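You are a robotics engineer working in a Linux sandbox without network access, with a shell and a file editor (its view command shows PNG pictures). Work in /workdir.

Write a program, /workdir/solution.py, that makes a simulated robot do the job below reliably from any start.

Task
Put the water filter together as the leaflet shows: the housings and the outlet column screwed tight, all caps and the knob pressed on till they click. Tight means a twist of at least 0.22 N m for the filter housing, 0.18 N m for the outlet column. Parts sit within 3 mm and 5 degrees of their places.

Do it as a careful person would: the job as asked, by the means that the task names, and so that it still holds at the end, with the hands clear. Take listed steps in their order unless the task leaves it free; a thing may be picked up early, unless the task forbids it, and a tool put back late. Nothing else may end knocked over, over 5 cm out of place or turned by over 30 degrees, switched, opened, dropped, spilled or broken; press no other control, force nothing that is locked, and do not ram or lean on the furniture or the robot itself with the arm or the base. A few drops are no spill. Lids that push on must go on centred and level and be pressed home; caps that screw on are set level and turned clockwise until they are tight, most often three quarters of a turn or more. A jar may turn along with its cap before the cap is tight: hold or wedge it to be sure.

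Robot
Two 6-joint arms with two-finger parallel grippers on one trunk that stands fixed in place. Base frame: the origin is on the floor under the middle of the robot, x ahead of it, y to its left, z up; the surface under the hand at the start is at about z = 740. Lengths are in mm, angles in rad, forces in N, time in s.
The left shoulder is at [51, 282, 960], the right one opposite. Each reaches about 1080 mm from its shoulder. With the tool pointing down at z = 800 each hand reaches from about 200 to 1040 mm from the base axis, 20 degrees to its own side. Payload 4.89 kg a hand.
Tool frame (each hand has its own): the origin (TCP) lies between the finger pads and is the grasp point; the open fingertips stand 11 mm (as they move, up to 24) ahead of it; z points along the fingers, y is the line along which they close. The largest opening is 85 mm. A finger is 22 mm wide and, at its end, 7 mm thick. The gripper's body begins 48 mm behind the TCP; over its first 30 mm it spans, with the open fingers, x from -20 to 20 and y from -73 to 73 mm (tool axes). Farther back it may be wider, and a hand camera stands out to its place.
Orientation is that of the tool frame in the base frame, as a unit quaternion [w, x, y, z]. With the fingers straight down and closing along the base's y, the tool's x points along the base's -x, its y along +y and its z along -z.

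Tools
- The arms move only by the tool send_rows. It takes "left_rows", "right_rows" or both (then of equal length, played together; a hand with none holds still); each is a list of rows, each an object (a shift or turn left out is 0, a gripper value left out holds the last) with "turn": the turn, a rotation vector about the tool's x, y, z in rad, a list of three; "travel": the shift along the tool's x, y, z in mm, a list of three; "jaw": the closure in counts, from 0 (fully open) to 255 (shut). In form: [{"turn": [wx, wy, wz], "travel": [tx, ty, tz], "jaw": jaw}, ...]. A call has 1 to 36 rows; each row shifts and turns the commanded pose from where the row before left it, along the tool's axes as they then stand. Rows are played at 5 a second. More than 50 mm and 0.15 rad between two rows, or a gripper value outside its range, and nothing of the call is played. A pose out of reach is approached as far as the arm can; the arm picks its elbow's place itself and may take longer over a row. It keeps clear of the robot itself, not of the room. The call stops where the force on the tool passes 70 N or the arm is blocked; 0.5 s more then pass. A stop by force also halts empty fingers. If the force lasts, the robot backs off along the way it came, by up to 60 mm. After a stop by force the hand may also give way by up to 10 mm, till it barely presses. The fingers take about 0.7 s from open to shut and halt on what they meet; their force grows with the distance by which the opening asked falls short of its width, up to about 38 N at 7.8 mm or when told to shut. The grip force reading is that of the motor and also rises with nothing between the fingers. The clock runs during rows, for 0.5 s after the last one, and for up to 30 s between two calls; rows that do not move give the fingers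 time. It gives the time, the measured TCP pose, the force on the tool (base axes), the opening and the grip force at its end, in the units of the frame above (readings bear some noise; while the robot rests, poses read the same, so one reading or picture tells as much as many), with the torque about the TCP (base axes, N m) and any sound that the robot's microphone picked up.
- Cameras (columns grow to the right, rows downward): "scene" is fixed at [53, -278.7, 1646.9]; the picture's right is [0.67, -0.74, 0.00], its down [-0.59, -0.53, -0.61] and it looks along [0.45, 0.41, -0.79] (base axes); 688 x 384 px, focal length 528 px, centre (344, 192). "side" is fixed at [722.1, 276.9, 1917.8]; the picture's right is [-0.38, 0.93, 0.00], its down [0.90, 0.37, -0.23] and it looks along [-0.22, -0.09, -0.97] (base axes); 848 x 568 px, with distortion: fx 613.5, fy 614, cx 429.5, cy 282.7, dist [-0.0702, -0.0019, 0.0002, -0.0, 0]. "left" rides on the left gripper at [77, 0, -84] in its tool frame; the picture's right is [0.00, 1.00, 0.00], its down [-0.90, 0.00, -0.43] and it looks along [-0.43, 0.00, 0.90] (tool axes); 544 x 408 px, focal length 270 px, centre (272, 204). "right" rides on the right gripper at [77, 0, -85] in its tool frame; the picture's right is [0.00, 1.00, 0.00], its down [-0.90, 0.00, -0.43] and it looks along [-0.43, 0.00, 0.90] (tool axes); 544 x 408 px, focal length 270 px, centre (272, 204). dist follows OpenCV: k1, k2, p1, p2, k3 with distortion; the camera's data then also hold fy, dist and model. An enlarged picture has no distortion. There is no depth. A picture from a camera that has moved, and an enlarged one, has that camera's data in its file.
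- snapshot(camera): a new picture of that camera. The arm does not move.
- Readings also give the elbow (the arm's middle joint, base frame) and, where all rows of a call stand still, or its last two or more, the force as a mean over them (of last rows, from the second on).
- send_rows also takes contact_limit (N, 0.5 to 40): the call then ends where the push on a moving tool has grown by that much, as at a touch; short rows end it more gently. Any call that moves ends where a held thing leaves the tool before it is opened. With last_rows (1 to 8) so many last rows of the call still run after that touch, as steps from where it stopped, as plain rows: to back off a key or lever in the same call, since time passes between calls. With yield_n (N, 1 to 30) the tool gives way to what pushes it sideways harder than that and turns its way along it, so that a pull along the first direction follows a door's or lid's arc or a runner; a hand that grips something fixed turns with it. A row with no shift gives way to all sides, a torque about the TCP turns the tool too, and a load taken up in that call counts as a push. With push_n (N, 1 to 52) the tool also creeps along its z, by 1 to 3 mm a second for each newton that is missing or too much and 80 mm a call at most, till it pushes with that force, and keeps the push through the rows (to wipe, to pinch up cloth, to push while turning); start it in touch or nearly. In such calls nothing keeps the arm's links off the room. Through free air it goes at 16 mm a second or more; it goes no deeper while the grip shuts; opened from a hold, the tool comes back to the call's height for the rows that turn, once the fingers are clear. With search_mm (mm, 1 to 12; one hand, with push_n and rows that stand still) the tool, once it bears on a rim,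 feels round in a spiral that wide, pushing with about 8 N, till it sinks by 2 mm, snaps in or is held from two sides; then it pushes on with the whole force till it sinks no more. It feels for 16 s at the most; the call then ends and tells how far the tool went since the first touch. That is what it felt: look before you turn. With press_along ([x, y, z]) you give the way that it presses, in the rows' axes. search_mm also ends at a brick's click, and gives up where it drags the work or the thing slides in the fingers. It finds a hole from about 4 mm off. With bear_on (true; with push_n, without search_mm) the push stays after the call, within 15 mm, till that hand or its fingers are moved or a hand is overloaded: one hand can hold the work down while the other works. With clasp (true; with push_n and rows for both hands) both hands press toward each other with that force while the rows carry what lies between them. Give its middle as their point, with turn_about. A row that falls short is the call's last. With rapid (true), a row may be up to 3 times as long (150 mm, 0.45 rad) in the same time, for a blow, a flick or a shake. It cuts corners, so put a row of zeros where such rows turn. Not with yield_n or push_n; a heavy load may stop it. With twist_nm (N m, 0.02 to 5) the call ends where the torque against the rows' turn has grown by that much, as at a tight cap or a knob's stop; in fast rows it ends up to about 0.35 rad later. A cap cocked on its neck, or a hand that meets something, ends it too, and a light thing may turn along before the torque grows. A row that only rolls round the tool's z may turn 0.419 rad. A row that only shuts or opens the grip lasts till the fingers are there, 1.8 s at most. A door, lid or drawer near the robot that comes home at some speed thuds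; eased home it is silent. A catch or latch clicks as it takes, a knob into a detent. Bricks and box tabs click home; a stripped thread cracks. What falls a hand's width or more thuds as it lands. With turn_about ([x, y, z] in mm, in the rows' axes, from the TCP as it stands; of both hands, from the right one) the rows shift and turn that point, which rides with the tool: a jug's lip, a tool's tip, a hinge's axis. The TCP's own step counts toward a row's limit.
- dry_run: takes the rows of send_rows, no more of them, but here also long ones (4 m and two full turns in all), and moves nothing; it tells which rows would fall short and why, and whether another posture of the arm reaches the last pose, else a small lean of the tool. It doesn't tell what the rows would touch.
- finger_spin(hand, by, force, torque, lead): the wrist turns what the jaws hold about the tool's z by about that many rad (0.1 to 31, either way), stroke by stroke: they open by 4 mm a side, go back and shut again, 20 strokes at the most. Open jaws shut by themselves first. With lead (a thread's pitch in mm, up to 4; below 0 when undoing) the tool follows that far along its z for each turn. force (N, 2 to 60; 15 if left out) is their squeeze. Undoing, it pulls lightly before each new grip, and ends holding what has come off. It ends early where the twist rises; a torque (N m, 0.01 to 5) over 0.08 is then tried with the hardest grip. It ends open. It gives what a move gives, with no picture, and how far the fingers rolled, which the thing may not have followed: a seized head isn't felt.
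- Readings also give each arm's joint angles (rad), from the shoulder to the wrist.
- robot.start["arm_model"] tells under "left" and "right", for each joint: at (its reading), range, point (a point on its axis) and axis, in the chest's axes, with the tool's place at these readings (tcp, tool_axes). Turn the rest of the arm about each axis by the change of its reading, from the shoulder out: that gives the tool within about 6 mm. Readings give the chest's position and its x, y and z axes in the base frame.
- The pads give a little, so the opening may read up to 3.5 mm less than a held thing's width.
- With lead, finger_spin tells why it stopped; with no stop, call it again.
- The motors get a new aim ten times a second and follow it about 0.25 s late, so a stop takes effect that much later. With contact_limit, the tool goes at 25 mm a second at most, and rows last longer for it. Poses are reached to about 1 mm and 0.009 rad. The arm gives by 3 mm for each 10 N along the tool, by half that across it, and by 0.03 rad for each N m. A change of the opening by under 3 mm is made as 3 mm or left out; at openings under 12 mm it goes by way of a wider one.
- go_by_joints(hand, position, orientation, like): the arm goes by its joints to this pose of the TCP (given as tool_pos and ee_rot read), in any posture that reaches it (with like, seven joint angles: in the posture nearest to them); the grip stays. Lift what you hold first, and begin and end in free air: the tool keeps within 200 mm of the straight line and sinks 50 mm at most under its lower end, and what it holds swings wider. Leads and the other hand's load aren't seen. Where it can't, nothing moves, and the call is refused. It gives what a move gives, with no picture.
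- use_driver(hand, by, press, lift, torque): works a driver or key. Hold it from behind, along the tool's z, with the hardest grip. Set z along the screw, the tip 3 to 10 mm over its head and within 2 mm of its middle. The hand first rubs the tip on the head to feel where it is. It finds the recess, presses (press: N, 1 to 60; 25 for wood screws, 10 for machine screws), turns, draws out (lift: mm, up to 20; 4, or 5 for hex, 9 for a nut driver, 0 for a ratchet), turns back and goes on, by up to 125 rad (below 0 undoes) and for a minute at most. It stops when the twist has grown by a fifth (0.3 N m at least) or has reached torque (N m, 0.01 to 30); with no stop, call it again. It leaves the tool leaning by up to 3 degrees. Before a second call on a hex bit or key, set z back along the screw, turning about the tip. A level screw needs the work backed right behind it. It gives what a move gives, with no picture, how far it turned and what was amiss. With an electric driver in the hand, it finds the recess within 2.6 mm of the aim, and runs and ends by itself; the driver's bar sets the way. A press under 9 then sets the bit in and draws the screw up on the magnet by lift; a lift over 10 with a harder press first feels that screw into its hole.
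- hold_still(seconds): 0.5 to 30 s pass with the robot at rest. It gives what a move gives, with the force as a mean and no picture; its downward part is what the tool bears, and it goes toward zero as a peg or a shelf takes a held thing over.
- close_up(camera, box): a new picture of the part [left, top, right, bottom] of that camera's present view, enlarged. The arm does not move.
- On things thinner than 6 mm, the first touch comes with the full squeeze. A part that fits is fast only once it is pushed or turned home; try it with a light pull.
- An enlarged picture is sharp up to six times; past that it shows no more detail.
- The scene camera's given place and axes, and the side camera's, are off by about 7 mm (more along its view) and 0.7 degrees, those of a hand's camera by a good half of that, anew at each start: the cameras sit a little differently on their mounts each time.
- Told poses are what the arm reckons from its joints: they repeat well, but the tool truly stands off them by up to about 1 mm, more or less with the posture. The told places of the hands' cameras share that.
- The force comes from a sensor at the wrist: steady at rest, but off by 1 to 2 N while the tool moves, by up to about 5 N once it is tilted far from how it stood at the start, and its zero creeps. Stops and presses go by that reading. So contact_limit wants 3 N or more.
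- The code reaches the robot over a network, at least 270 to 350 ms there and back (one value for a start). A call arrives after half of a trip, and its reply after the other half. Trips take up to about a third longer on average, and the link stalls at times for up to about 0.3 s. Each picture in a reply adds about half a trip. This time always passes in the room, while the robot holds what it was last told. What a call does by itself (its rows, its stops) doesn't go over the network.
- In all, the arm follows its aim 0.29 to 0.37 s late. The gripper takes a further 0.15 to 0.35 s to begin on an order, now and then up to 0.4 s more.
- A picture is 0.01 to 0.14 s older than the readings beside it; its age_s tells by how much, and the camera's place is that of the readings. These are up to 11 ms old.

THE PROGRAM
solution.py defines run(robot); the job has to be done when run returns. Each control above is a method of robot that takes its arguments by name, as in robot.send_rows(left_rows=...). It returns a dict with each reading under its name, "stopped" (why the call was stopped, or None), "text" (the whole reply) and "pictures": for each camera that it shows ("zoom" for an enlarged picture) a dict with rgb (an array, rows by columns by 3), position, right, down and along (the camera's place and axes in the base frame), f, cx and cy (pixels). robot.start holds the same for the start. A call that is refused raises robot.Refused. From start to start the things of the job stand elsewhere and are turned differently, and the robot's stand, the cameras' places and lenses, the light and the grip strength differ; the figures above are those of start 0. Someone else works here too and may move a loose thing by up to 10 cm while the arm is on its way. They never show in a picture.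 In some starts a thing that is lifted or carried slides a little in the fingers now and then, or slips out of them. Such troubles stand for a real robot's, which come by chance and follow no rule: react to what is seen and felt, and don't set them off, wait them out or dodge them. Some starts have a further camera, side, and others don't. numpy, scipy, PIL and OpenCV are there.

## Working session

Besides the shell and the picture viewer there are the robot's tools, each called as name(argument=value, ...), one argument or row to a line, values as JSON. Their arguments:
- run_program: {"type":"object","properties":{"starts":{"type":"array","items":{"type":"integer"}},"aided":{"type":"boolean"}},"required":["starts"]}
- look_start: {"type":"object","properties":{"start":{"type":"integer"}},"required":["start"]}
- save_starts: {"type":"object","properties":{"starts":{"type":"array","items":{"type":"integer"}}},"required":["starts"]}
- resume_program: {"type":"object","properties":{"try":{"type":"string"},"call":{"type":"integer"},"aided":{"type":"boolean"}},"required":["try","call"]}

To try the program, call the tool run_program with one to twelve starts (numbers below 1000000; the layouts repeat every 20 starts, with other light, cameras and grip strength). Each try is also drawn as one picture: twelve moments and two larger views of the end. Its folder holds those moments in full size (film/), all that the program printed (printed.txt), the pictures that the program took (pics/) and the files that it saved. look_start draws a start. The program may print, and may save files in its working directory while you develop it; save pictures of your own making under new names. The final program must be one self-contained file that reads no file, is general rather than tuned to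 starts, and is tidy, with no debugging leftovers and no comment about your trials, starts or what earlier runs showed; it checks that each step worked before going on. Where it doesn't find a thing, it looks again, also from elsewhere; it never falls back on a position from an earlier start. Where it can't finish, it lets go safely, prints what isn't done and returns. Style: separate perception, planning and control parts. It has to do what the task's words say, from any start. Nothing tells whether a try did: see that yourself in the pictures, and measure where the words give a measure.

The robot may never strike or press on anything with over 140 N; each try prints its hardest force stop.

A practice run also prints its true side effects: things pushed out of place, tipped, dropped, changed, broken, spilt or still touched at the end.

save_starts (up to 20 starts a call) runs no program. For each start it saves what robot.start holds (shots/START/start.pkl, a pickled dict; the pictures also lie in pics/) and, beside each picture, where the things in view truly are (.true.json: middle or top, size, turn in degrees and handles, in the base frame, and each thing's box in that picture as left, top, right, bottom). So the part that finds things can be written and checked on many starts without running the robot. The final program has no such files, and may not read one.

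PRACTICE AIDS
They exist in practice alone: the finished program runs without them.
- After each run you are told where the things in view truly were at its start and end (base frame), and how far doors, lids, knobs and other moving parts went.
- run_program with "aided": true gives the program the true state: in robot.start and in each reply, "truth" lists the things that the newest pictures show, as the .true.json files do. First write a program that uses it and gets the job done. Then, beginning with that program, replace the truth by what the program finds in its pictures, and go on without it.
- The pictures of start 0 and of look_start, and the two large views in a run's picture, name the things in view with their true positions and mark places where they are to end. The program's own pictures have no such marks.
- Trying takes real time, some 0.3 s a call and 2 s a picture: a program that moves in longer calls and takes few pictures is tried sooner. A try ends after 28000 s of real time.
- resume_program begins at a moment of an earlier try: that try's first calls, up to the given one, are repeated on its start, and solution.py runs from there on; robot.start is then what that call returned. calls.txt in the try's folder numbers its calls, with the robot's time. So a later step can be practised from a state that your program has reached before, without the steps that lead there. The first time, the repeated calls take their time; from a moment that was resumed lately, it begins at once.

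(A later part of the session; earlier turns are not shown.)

View /workdir/pics/m.png

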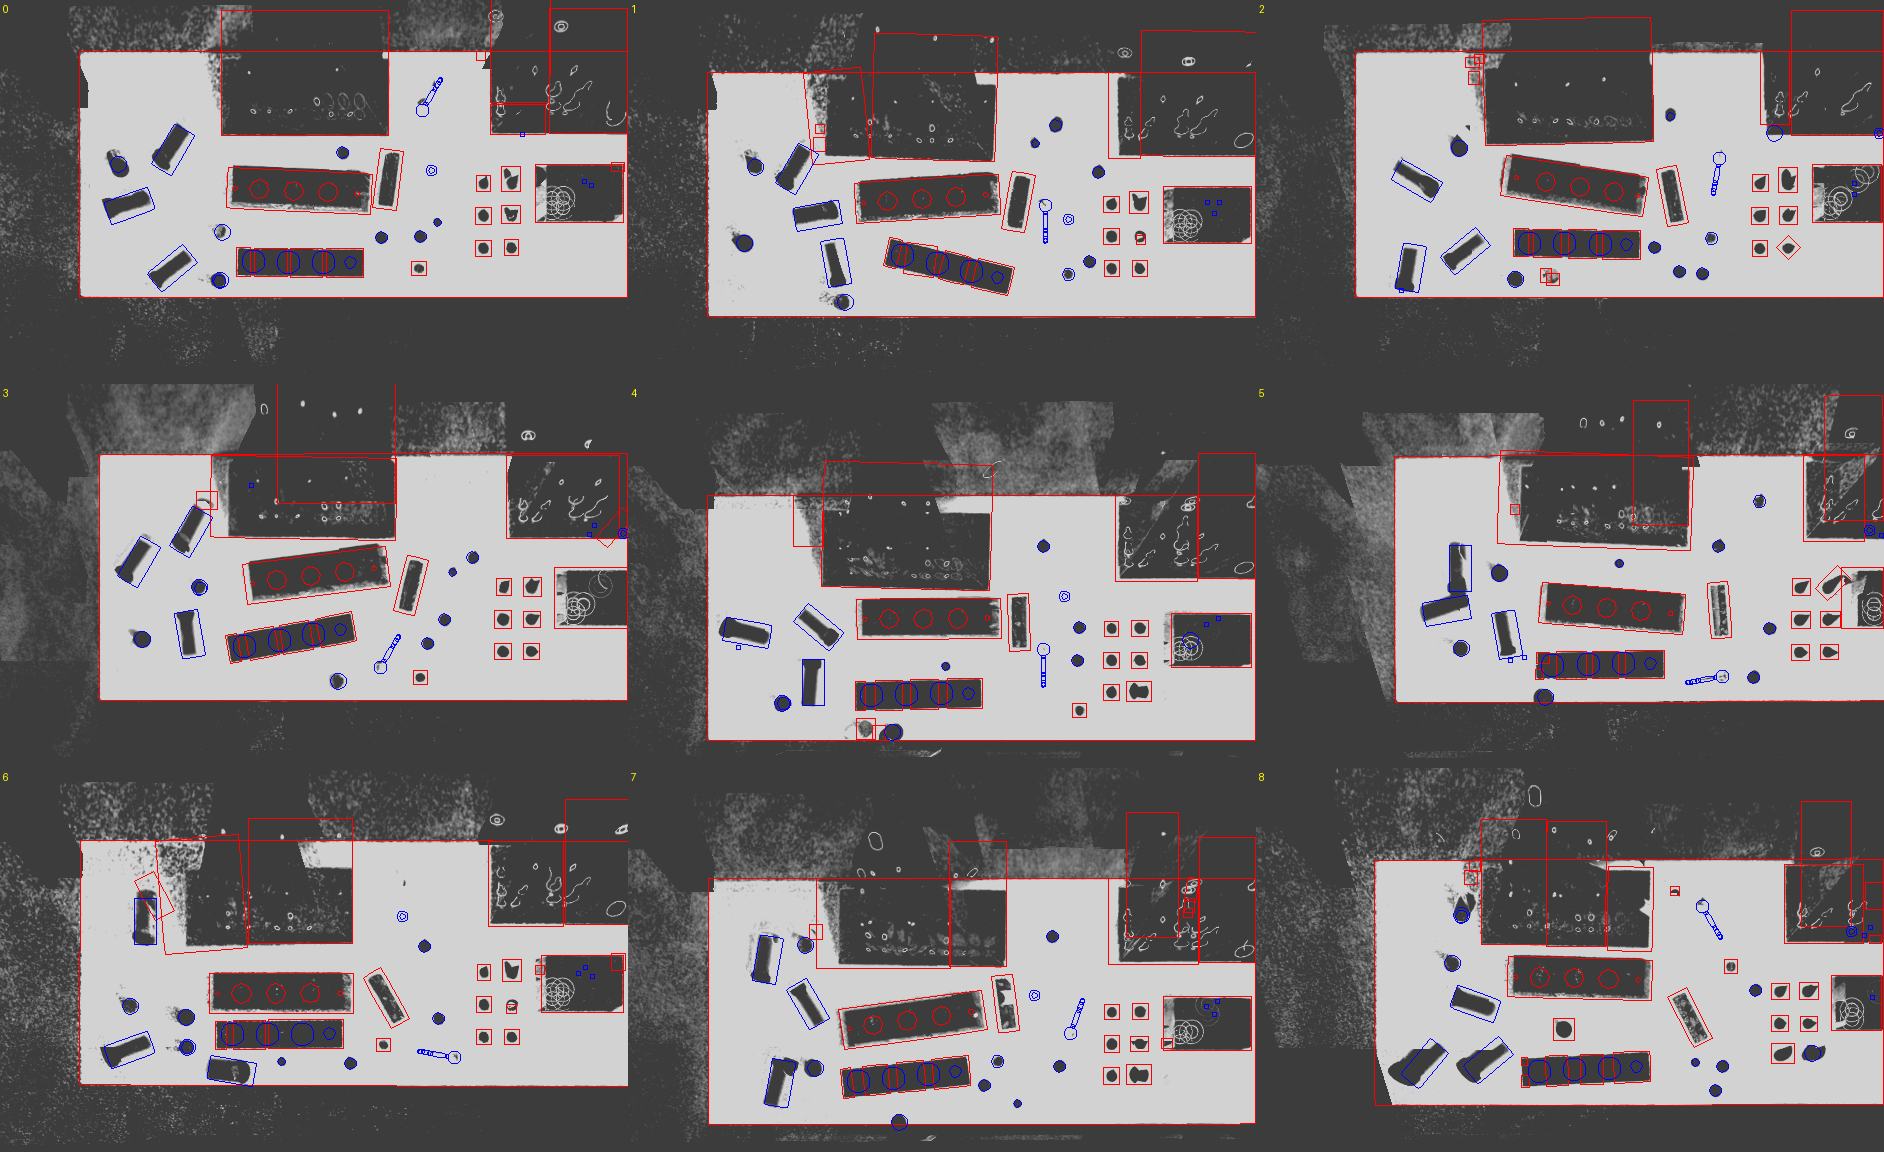

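```bash
cd /workdir; ls; ls src dev; wc -l src/*.py
```

```text
dev
pics
runs
shots
solution.py
src
start0
truth.py
dev:
c1.py
cal.pkl
cal0.py
cal1.py
e1.py
e10.py
e11.py
e2.py
e3.py
e4.py
e5.py
e6.py
e7.py
e8.py
e9.py
exp_arm.py
k1.py
lib.py
m1.py
m2.py
meas.py
mini.py
montage.py
o1.py
o2.py
s1.py
v0.py
xb.sh

src:
00_head.py
10_solids.py
12_kit.py
14_hand.py
20_vision.py
24_survey.py
30_arm.py
   90 src/00_head.py
  107 src/10_solids.py
   95 src/12_kit.py
   39 src/14_hand.py
  183 src/20_vision.py
  258 src/24_survey.py
   76 src/30_arm.py
  848 total
```

```bash
cd /workdir; cat src/00_head.py src/10_solids.py src/12_kit.py src/14_hand.py
```

```text
"""Puts the water filter together as its leaflet shows.

The file has four parts: the kit's geometry, perception, planning and control.
Lengths are in mm and angles in rad, in the robot's base frame unless said otherwise.
"""
import math
from dataclasses import dataclass, field, replace

import cv2
import numpy as np
from scipy import ndimage
from scipy.optimize import least_squares
from scipy.spatial.transform import Rotation

TABLE_Z = 740.0
UP = np.array([0.0, 0.0, 1.0])
DOWN = np.diag([-1.0, 1.0, -1.0])
HANDS = ("left", "right")


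def unit(v):
    v = np.asarray(v, float)
    return v / np.linalg.norm(v, axis=-1, keepdims=True)


def turn(vector):
    return Rotation.from_rotvec(vector).as_matrix()


def turn_of(matrix):
    return Rotation.from_matrix(matrix).as_rotvec()


def heading(yaw):
    return np.array([math.cos(yaw), math.sin(yaw), 0.0])


def yaw_of(v):
    return math.atan2(v[1], v[0])


def wrap(angle):
    return (angle + math.pi) % (2 * math.pi) - math.pi


def at_height(p, z):
    return np.array([p[0], p[1], z], float)


def flat_distance(a, b):
    return math.hypot(a[0] - b[0], a[1] - b[1])


def turn_onto(a, b):
    """The least rotation that takes direction a to direction b."""
    axis = np.cross(a, b)
    sine = np.linalg.norm(axis)
    if sine < 1e-9:
        other = UP if abs(a[2]) < 0.9 else heading(0)
        return np.eye(3) if a @ b > 0 else turn(math.pi * unit(np.cross(a, other)))
    return turn(axis / sine * math.atan2(sine, a @ b))


@dataclass
class Pose:
    p: np.ndarray
    R: np.ndarray = field(default_factory=lambda: np.eye(3))

    def __matmul__(self, other):
        return Pose(self.p + self.R @ other.p, self.R @ other.R)

    def inverse(self):
        return Pose(-self.R.T @ self.p, self.R.T)

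    def to_world(self, points):
        return np.asarray(points, float) @ self.R.T + self.p

    def to_local(self, points):
        return (np.asarray(points, float) - self.p) @ self.R

    def shifted(self, by):
        return Pose(self.p + by, self.R)

    @property
    def axis(self):
        return self.R[:, 2]

    @property
    def lean(self):
        return math.acos(np.clip(self.R[2, 2], -1, 1))


# ======================================================================================
# Geometry: solids, the kit and the hand
# ======================================================================================

@dataclass
class Round:
    """A turned piece about its own z. Outline points are (radius, height), from the foot up.

    rims are the circles that show as edges; squash narrows a soft piece along its y.
    """
    outline: tuple
    bore: float = 0.0
    rims: tuple = ()
    at: Pose = field(default_factory=lambda: Pose(np.zeros(3)))
    sides: bool = True
    squash: float = 1.0

    @property
    def radius(self):
        return max(r for r, _ in self.outline)

    @property
    def span(self):
        return self.outline[0][1], self.outline[-1][1]

    @property
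    def sphere(self):
        low, high = self.span
        return UP * (low + high) / 2, math.hypot(self.radius, (high - low) / 2)

    def distance(self, q):
        radii, heights = zip(*self.outline)
        r = np.hypot(q[..., 0], q[..., 1] / self.squash)
        across = r - np.interp(q[..., 2], heights, radii)
        if self.bore:
            across = np.maximum(across, self.bore - r)
        along = np.maximum(heights[0] - q[..., 2], q[..., 2] - heights[-1])
        outside = np.hypot(np.maximum(across, 0), np.maximum(along, 0))
        return outside + np.minimum(np.maximum(across, along), 0)

    def edges(self, eye, step):
        """Points and tangents of the rims and of the side outlines as seen from eye."""
        points, tangents = [np.zeros((0, 3))], [np.zeros((0, 3))]
        for r, h in self.rims:
            a = np.linspace(0, 2 * math.pi, max(10, int(2 * math.pi * r / step)), endpoint=False)
            points.append(np.stack([r * np.cos(a), r * np.sin(a), np.full_like(a, h)], 1))
            tangents.append(np.stack([-np.sin(a), np.cos(a), 0 * a], 1))
        away = math.hypot(eye[0], eye[1])
        for (r0, h0), (r1, h1) in zip(self.outline, self.outline[1:]):
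            if not self.sides or r0 != r1 or away < 1.3 * r0 or h1 - h0 < 3:
                continue
            sight = math.hypot(away, eye[2] - (h0 + h1) / 2)
            heights = np.linspace(h0 + 0.5, h1 - 0.5, max(2, int((h1 - h0) * away / sight / step)))
            for side in (-1, 1):
                foot = r0 * heading(yaw_of(eye) + side * math.acos(r0 / away))
                points.append(foot + heights[:, None] * UP)
                tangents.append(np.tile(UP, (len(heights), 1)))
        scale = np.array([1.0, self.squash, 1.0])
        return np.concatenate(points) * scale, np.concatenate(tangents) * scale


@dataclass
class Block:
    """A box about its own origin."""
    half: np.ndarray
    at: Pose

    @property
    def sphere(self):
        return np.zeros(3), float(np.linalg.norm(self.half))

    def distance(self, q):
        out = np.abs(q) - self.half
        return np.linalg.norm(np.maximum(out, 0), axis=-1) + np.minimum(out.max(-1), 0)

    def edges(self, eye, step):
        return np.zeros((0, 3)), np.zeros((0, 3))


def block(xs, ys, zs):
    bounds = np.array([sorted(xs), sorted(ys), sorted(zs)], float)
    return Block((bounds[:, 1] - bounds[:, 0]) / 2, Pose(bounds.mean(1)))


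def rod(start, end, radius, sides=True):
    along = np.array(end, float) - start
    outline = ((radius, 0.0), (radius, float(np.linalg.norm(along))))
    return Round(outline, at=Pose(np.array(start, float), turn_onto(UP, unit(along))), sides=sides)


def placed(pieces, pose):
    return [replace(piece, at=pose @ piece.at) for piece in pieces]


def distance_to(pieces, points, limit=60.0):
    """Signed distance of points from the nearest piece, cut off at limit."""
    flat = points.reshape(-1, 3)
    nearest = np.full(len(flat), float(limit))
    for piece in pieces:
        centre, radius = piece.sphere
        offset = flat - piece.at.to_world(centre)
        near = np.einsum("ij,ij->i", offset, offset) < (radius + limit) ** 2
        if near.any():
            nearest[near] = np.minimum(nearest[near], piece.distance(piece.at.to_local(flat[near])))
    return nearest.reshape(points.shape[:-1])


def chamfered(radius, foot, top, chamfer, bore=0.0, rims=(), at=(0.0, 0.0, 0.0)):
    outline = ((radius, foot), (radius, top - chamfer), (radius - chamfer, top))
    return Round(outline, bore, outline + tuple(rims), Pose(np.array(at, float)))


def ring(radius, bore, height):
    outline = ((radius, 0.0), (radius, height))
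    return Round(outline, bore, outline + ((bore, 0.0), (bore, height)))


def spout_model():
    path = [(16, 0, 10), (22, 0, 11.5), (57.5, 0, 33.5), (67, 0, 34.5), (81, 0, 30), (87, 0, 19), (88, 0, 12)]
    arm = [rod(a, b, 5.0, sides=math.dist(a, b) > 12) for a, b in zip(path, path[1:])]
    return [ring(16.0, 7.5, 20.0)] + arm + [rod((88, 0, 12), (88, 0, 0), 6.0, sides=False)]


@dataclass(eq=False)
class Kind:
    """A kind of part, upright with its foot at the origin.

    patch is the stretch (radius, low, high) that shows in its colour, band the stretch that the
    fingers may take, tips how far over the foot the fingertips end when it is taken from above,
    rest how far over the table its foot stands in the kit.
    """
    name: str
    count: int
    model: list
    colour: str
    patch: tuple
    band: tuple
    tips: float
    rest: float = 0.0

    @property
    def width(self):
        return 2 * self.band[0]

    @property
    def radius(self):
        return self.model[0].radius

    @property
    def height(self):
        return max(piece.span[1] for piece in self.model if not piece.at.p.any())


def cartridge(name, colour):
    body = chamfered(20.0, 0.0, 72.0, 1.0, 6.6, ((8.0, 72.0), (6.6, 70.6)))
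    return Kind(name, 1, [body], colour, (20.0, 0.0, 72.0), (20.0, 1.0, 71.0), 46.0)


INLET_CAP = Kind("inlet cap", 1, [chamfered(10.0, 0.0, 18.0, 2.0)], "green",
                 (10.0, 0.0, 18.0), (10.0, 0.0, 16.0), 3.0)
SEAL = Kind("seal", 3, [ring(28.6, 24.2, 5.0)], "black", (28.6, 0.0, 5.0), (28.6, 0.0, 5.0), 0.8, 16.0)
RISER = Kind("riser pipe", 3, [chamfered(6.0, 0.0, 100.0, 1.0, 3.9, ((3.9, 100.0), (6.0, 90.0), (6.0, 97.0)))],
             "blue", (6.0, 90.0, 97.0), (6.0, 1.0, 99.0), 74.0, 8.0)
CARTRIDGES = (cartridge("sediment cartridge", "white"), cartridge("carbon cartridge", "black"),
              cartridge("resin cartridge", "yellow"))
RETAINER = Kind("retainer cap", 3, [chamfered(14.5, 0.0, 16.5, 1.5)], "blue",
                (14.5, 0.0, 16.5), (14.5, 0.0, 15.0), 3.0)
HOUSING = Kind("housing", 3, [Round(((28.6, 0.0), (28.6, 18.0), (27.5, 18.01), (27.5, 111.0), (24.5, 114.0)),
                                    rims=((28.6, 0.0), (28.6, 18.0), (27.5, 111.0), (24.5, 114.0)))],
               "blue", (28.6, 0.0, 18.0), (27.5, 20.0, 111.0), 88.0)
WASHER = Kind("outlet washer", 1, [ring(14.0, 6.4, 5.0)], "red", (14.0, 0.0, 5.0), (14.0, 0.0, 5.0), 0.8, 16.0)
COLUMN = Kind("outlet column", 1, [chamfered(13.0, 0.0, 115.0, 0.6), chamfered(6.9, 115.0, 146.0, 1.0)],
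              "yellow", (6.9, 115.0, 146.0), (13.0, 1.0, 114.0), 93.0)
SPOUT = Kind("spout", 1, spout_model(), "chrome", (16.0, 0.0, 20.0), (16.0, 0.0, 20.0), 3.0)
KNOB = Kind("knob", 1, [chamfered(15.0, 0.0, 20.0, 3.0)], "black", (15.0, 0.0, 20.0), (15.0, 0.0, 17.0), 3.0)
KINDS = (INLET_CAP, SEAL, RISER, *CARTRIDGES, RETAINER, HOUSING, WASHER, COLUMN, SPOUT, KNOB)

# The base's own frame: the origin is on the table under its middle, x runs from IN to OUT.
DECK = 32.0
INLET_X, BOSS_X, OUTLET_X = -160.0, (-100.0, -14.0, 72.0), 146.0
SLAB = block((-180, 180), (-50, 50), (0, DECK))
BOSSES = [chamfered(23.9, DECK, 49.0, 1.2, 6.15, ((7.35, 49.0), (6.15, 47.8)), (x, 0, 0)) for x in BOSS_X]
STUDS = [chamfered(4.9, DECK, 44.0, 1.0, at=(INLET_X, 0, 0)), chamfered(5.8, DECK, 49.0, 1.1, at=(OUTLET_X, 0, 0))]
BASE_MODEL = BOSSES + STUDS


@dataclass(eq=False)
class Part:
    """A part at its last known pose; score tells how much it looked like its kind."""
    kind: Kind
    pose: Pose
    score: float = 1.0

    @property
    def pieces(self):
        return placed(self.kind.model, self.pose)

    @property
    def middle(self):
        return self.pose.to_world(UP * self.kind.height / 2)


FULL_OPENING = 85.0
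CAMERA = Pose(np.array([77.0, 0.0, -84.5]), np.array([[0.0, -0.902, -0.432], [1.0, 0.0, 0.0], [0.0, -0.432, 0.902]]))


def tip_reach(opening):
    """How far the fingertips stand ahead of the TCP."""
    return float(np.interp(opening, (0, 15, 32, 45, 58, 72, 85), (24.1, 24.3, 23.2, 21.7, 19.5, 15.8, 11.0)))


def hand_model(opening):
    """The gripper in its tool frame: four blocks for the fingers, then links, body and camera."""
    half, tip = opening / 2, tip_reach(opening)
    pieces = [block((-11, 11), (side * half, side * (half + thick)), (tip - back, tip - front))
              for side in (-1, 1) for thick, back, front in ((7.5, 8, 0), (13, 38, 6))]
    pieces += [block((-14, 14), (side * max(half - 6, 0), side * (half + 34)), (tip - 58, tip - 36)) for side in (-1, 1)]
    knuckles = 64 + 0.13 * opening
    pieces += [block((-20, 20), (-knuckles, knuckles), (-90, min(tip - 58, -44))),
               block((-54, 38), (-38, 38), (-150, -85)),
               block((38, 98), (-18, 18), (-125, -80))]
    return pieces


def skin(pieces, spacing=11.0):
    """Points on the surfaces of the pieces."""
    points = []
    for piece in pieces:
        if isinstance(piece, Block):
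            axes = [np.linspace(-h, h, max(2, math.ceil(2 * h / spacing) + 1)) for h in piece.half]
            grid = np.stack(np.meshgrid(*axes), -1).reshape(-1, 3)
            local = grid[(np.abs(grid) >= piece.half - 1e-6).any(1)]
        else:
            low, high = piece.span
            a = np.linspace(0, 2 * math.pi, max(8, int(2 * math.pi * piece.radius / spacing)), endpoint=False)
            heights = np.linspace(low, high, max(2, math.ceil((high - low) / spacing) + 1))
            local = np.array([piece.radius * heading(b) + UP * h for h in heights for b in a])
        points.append(piece.at.to_world(local))
    return np.concatenate(points)
```

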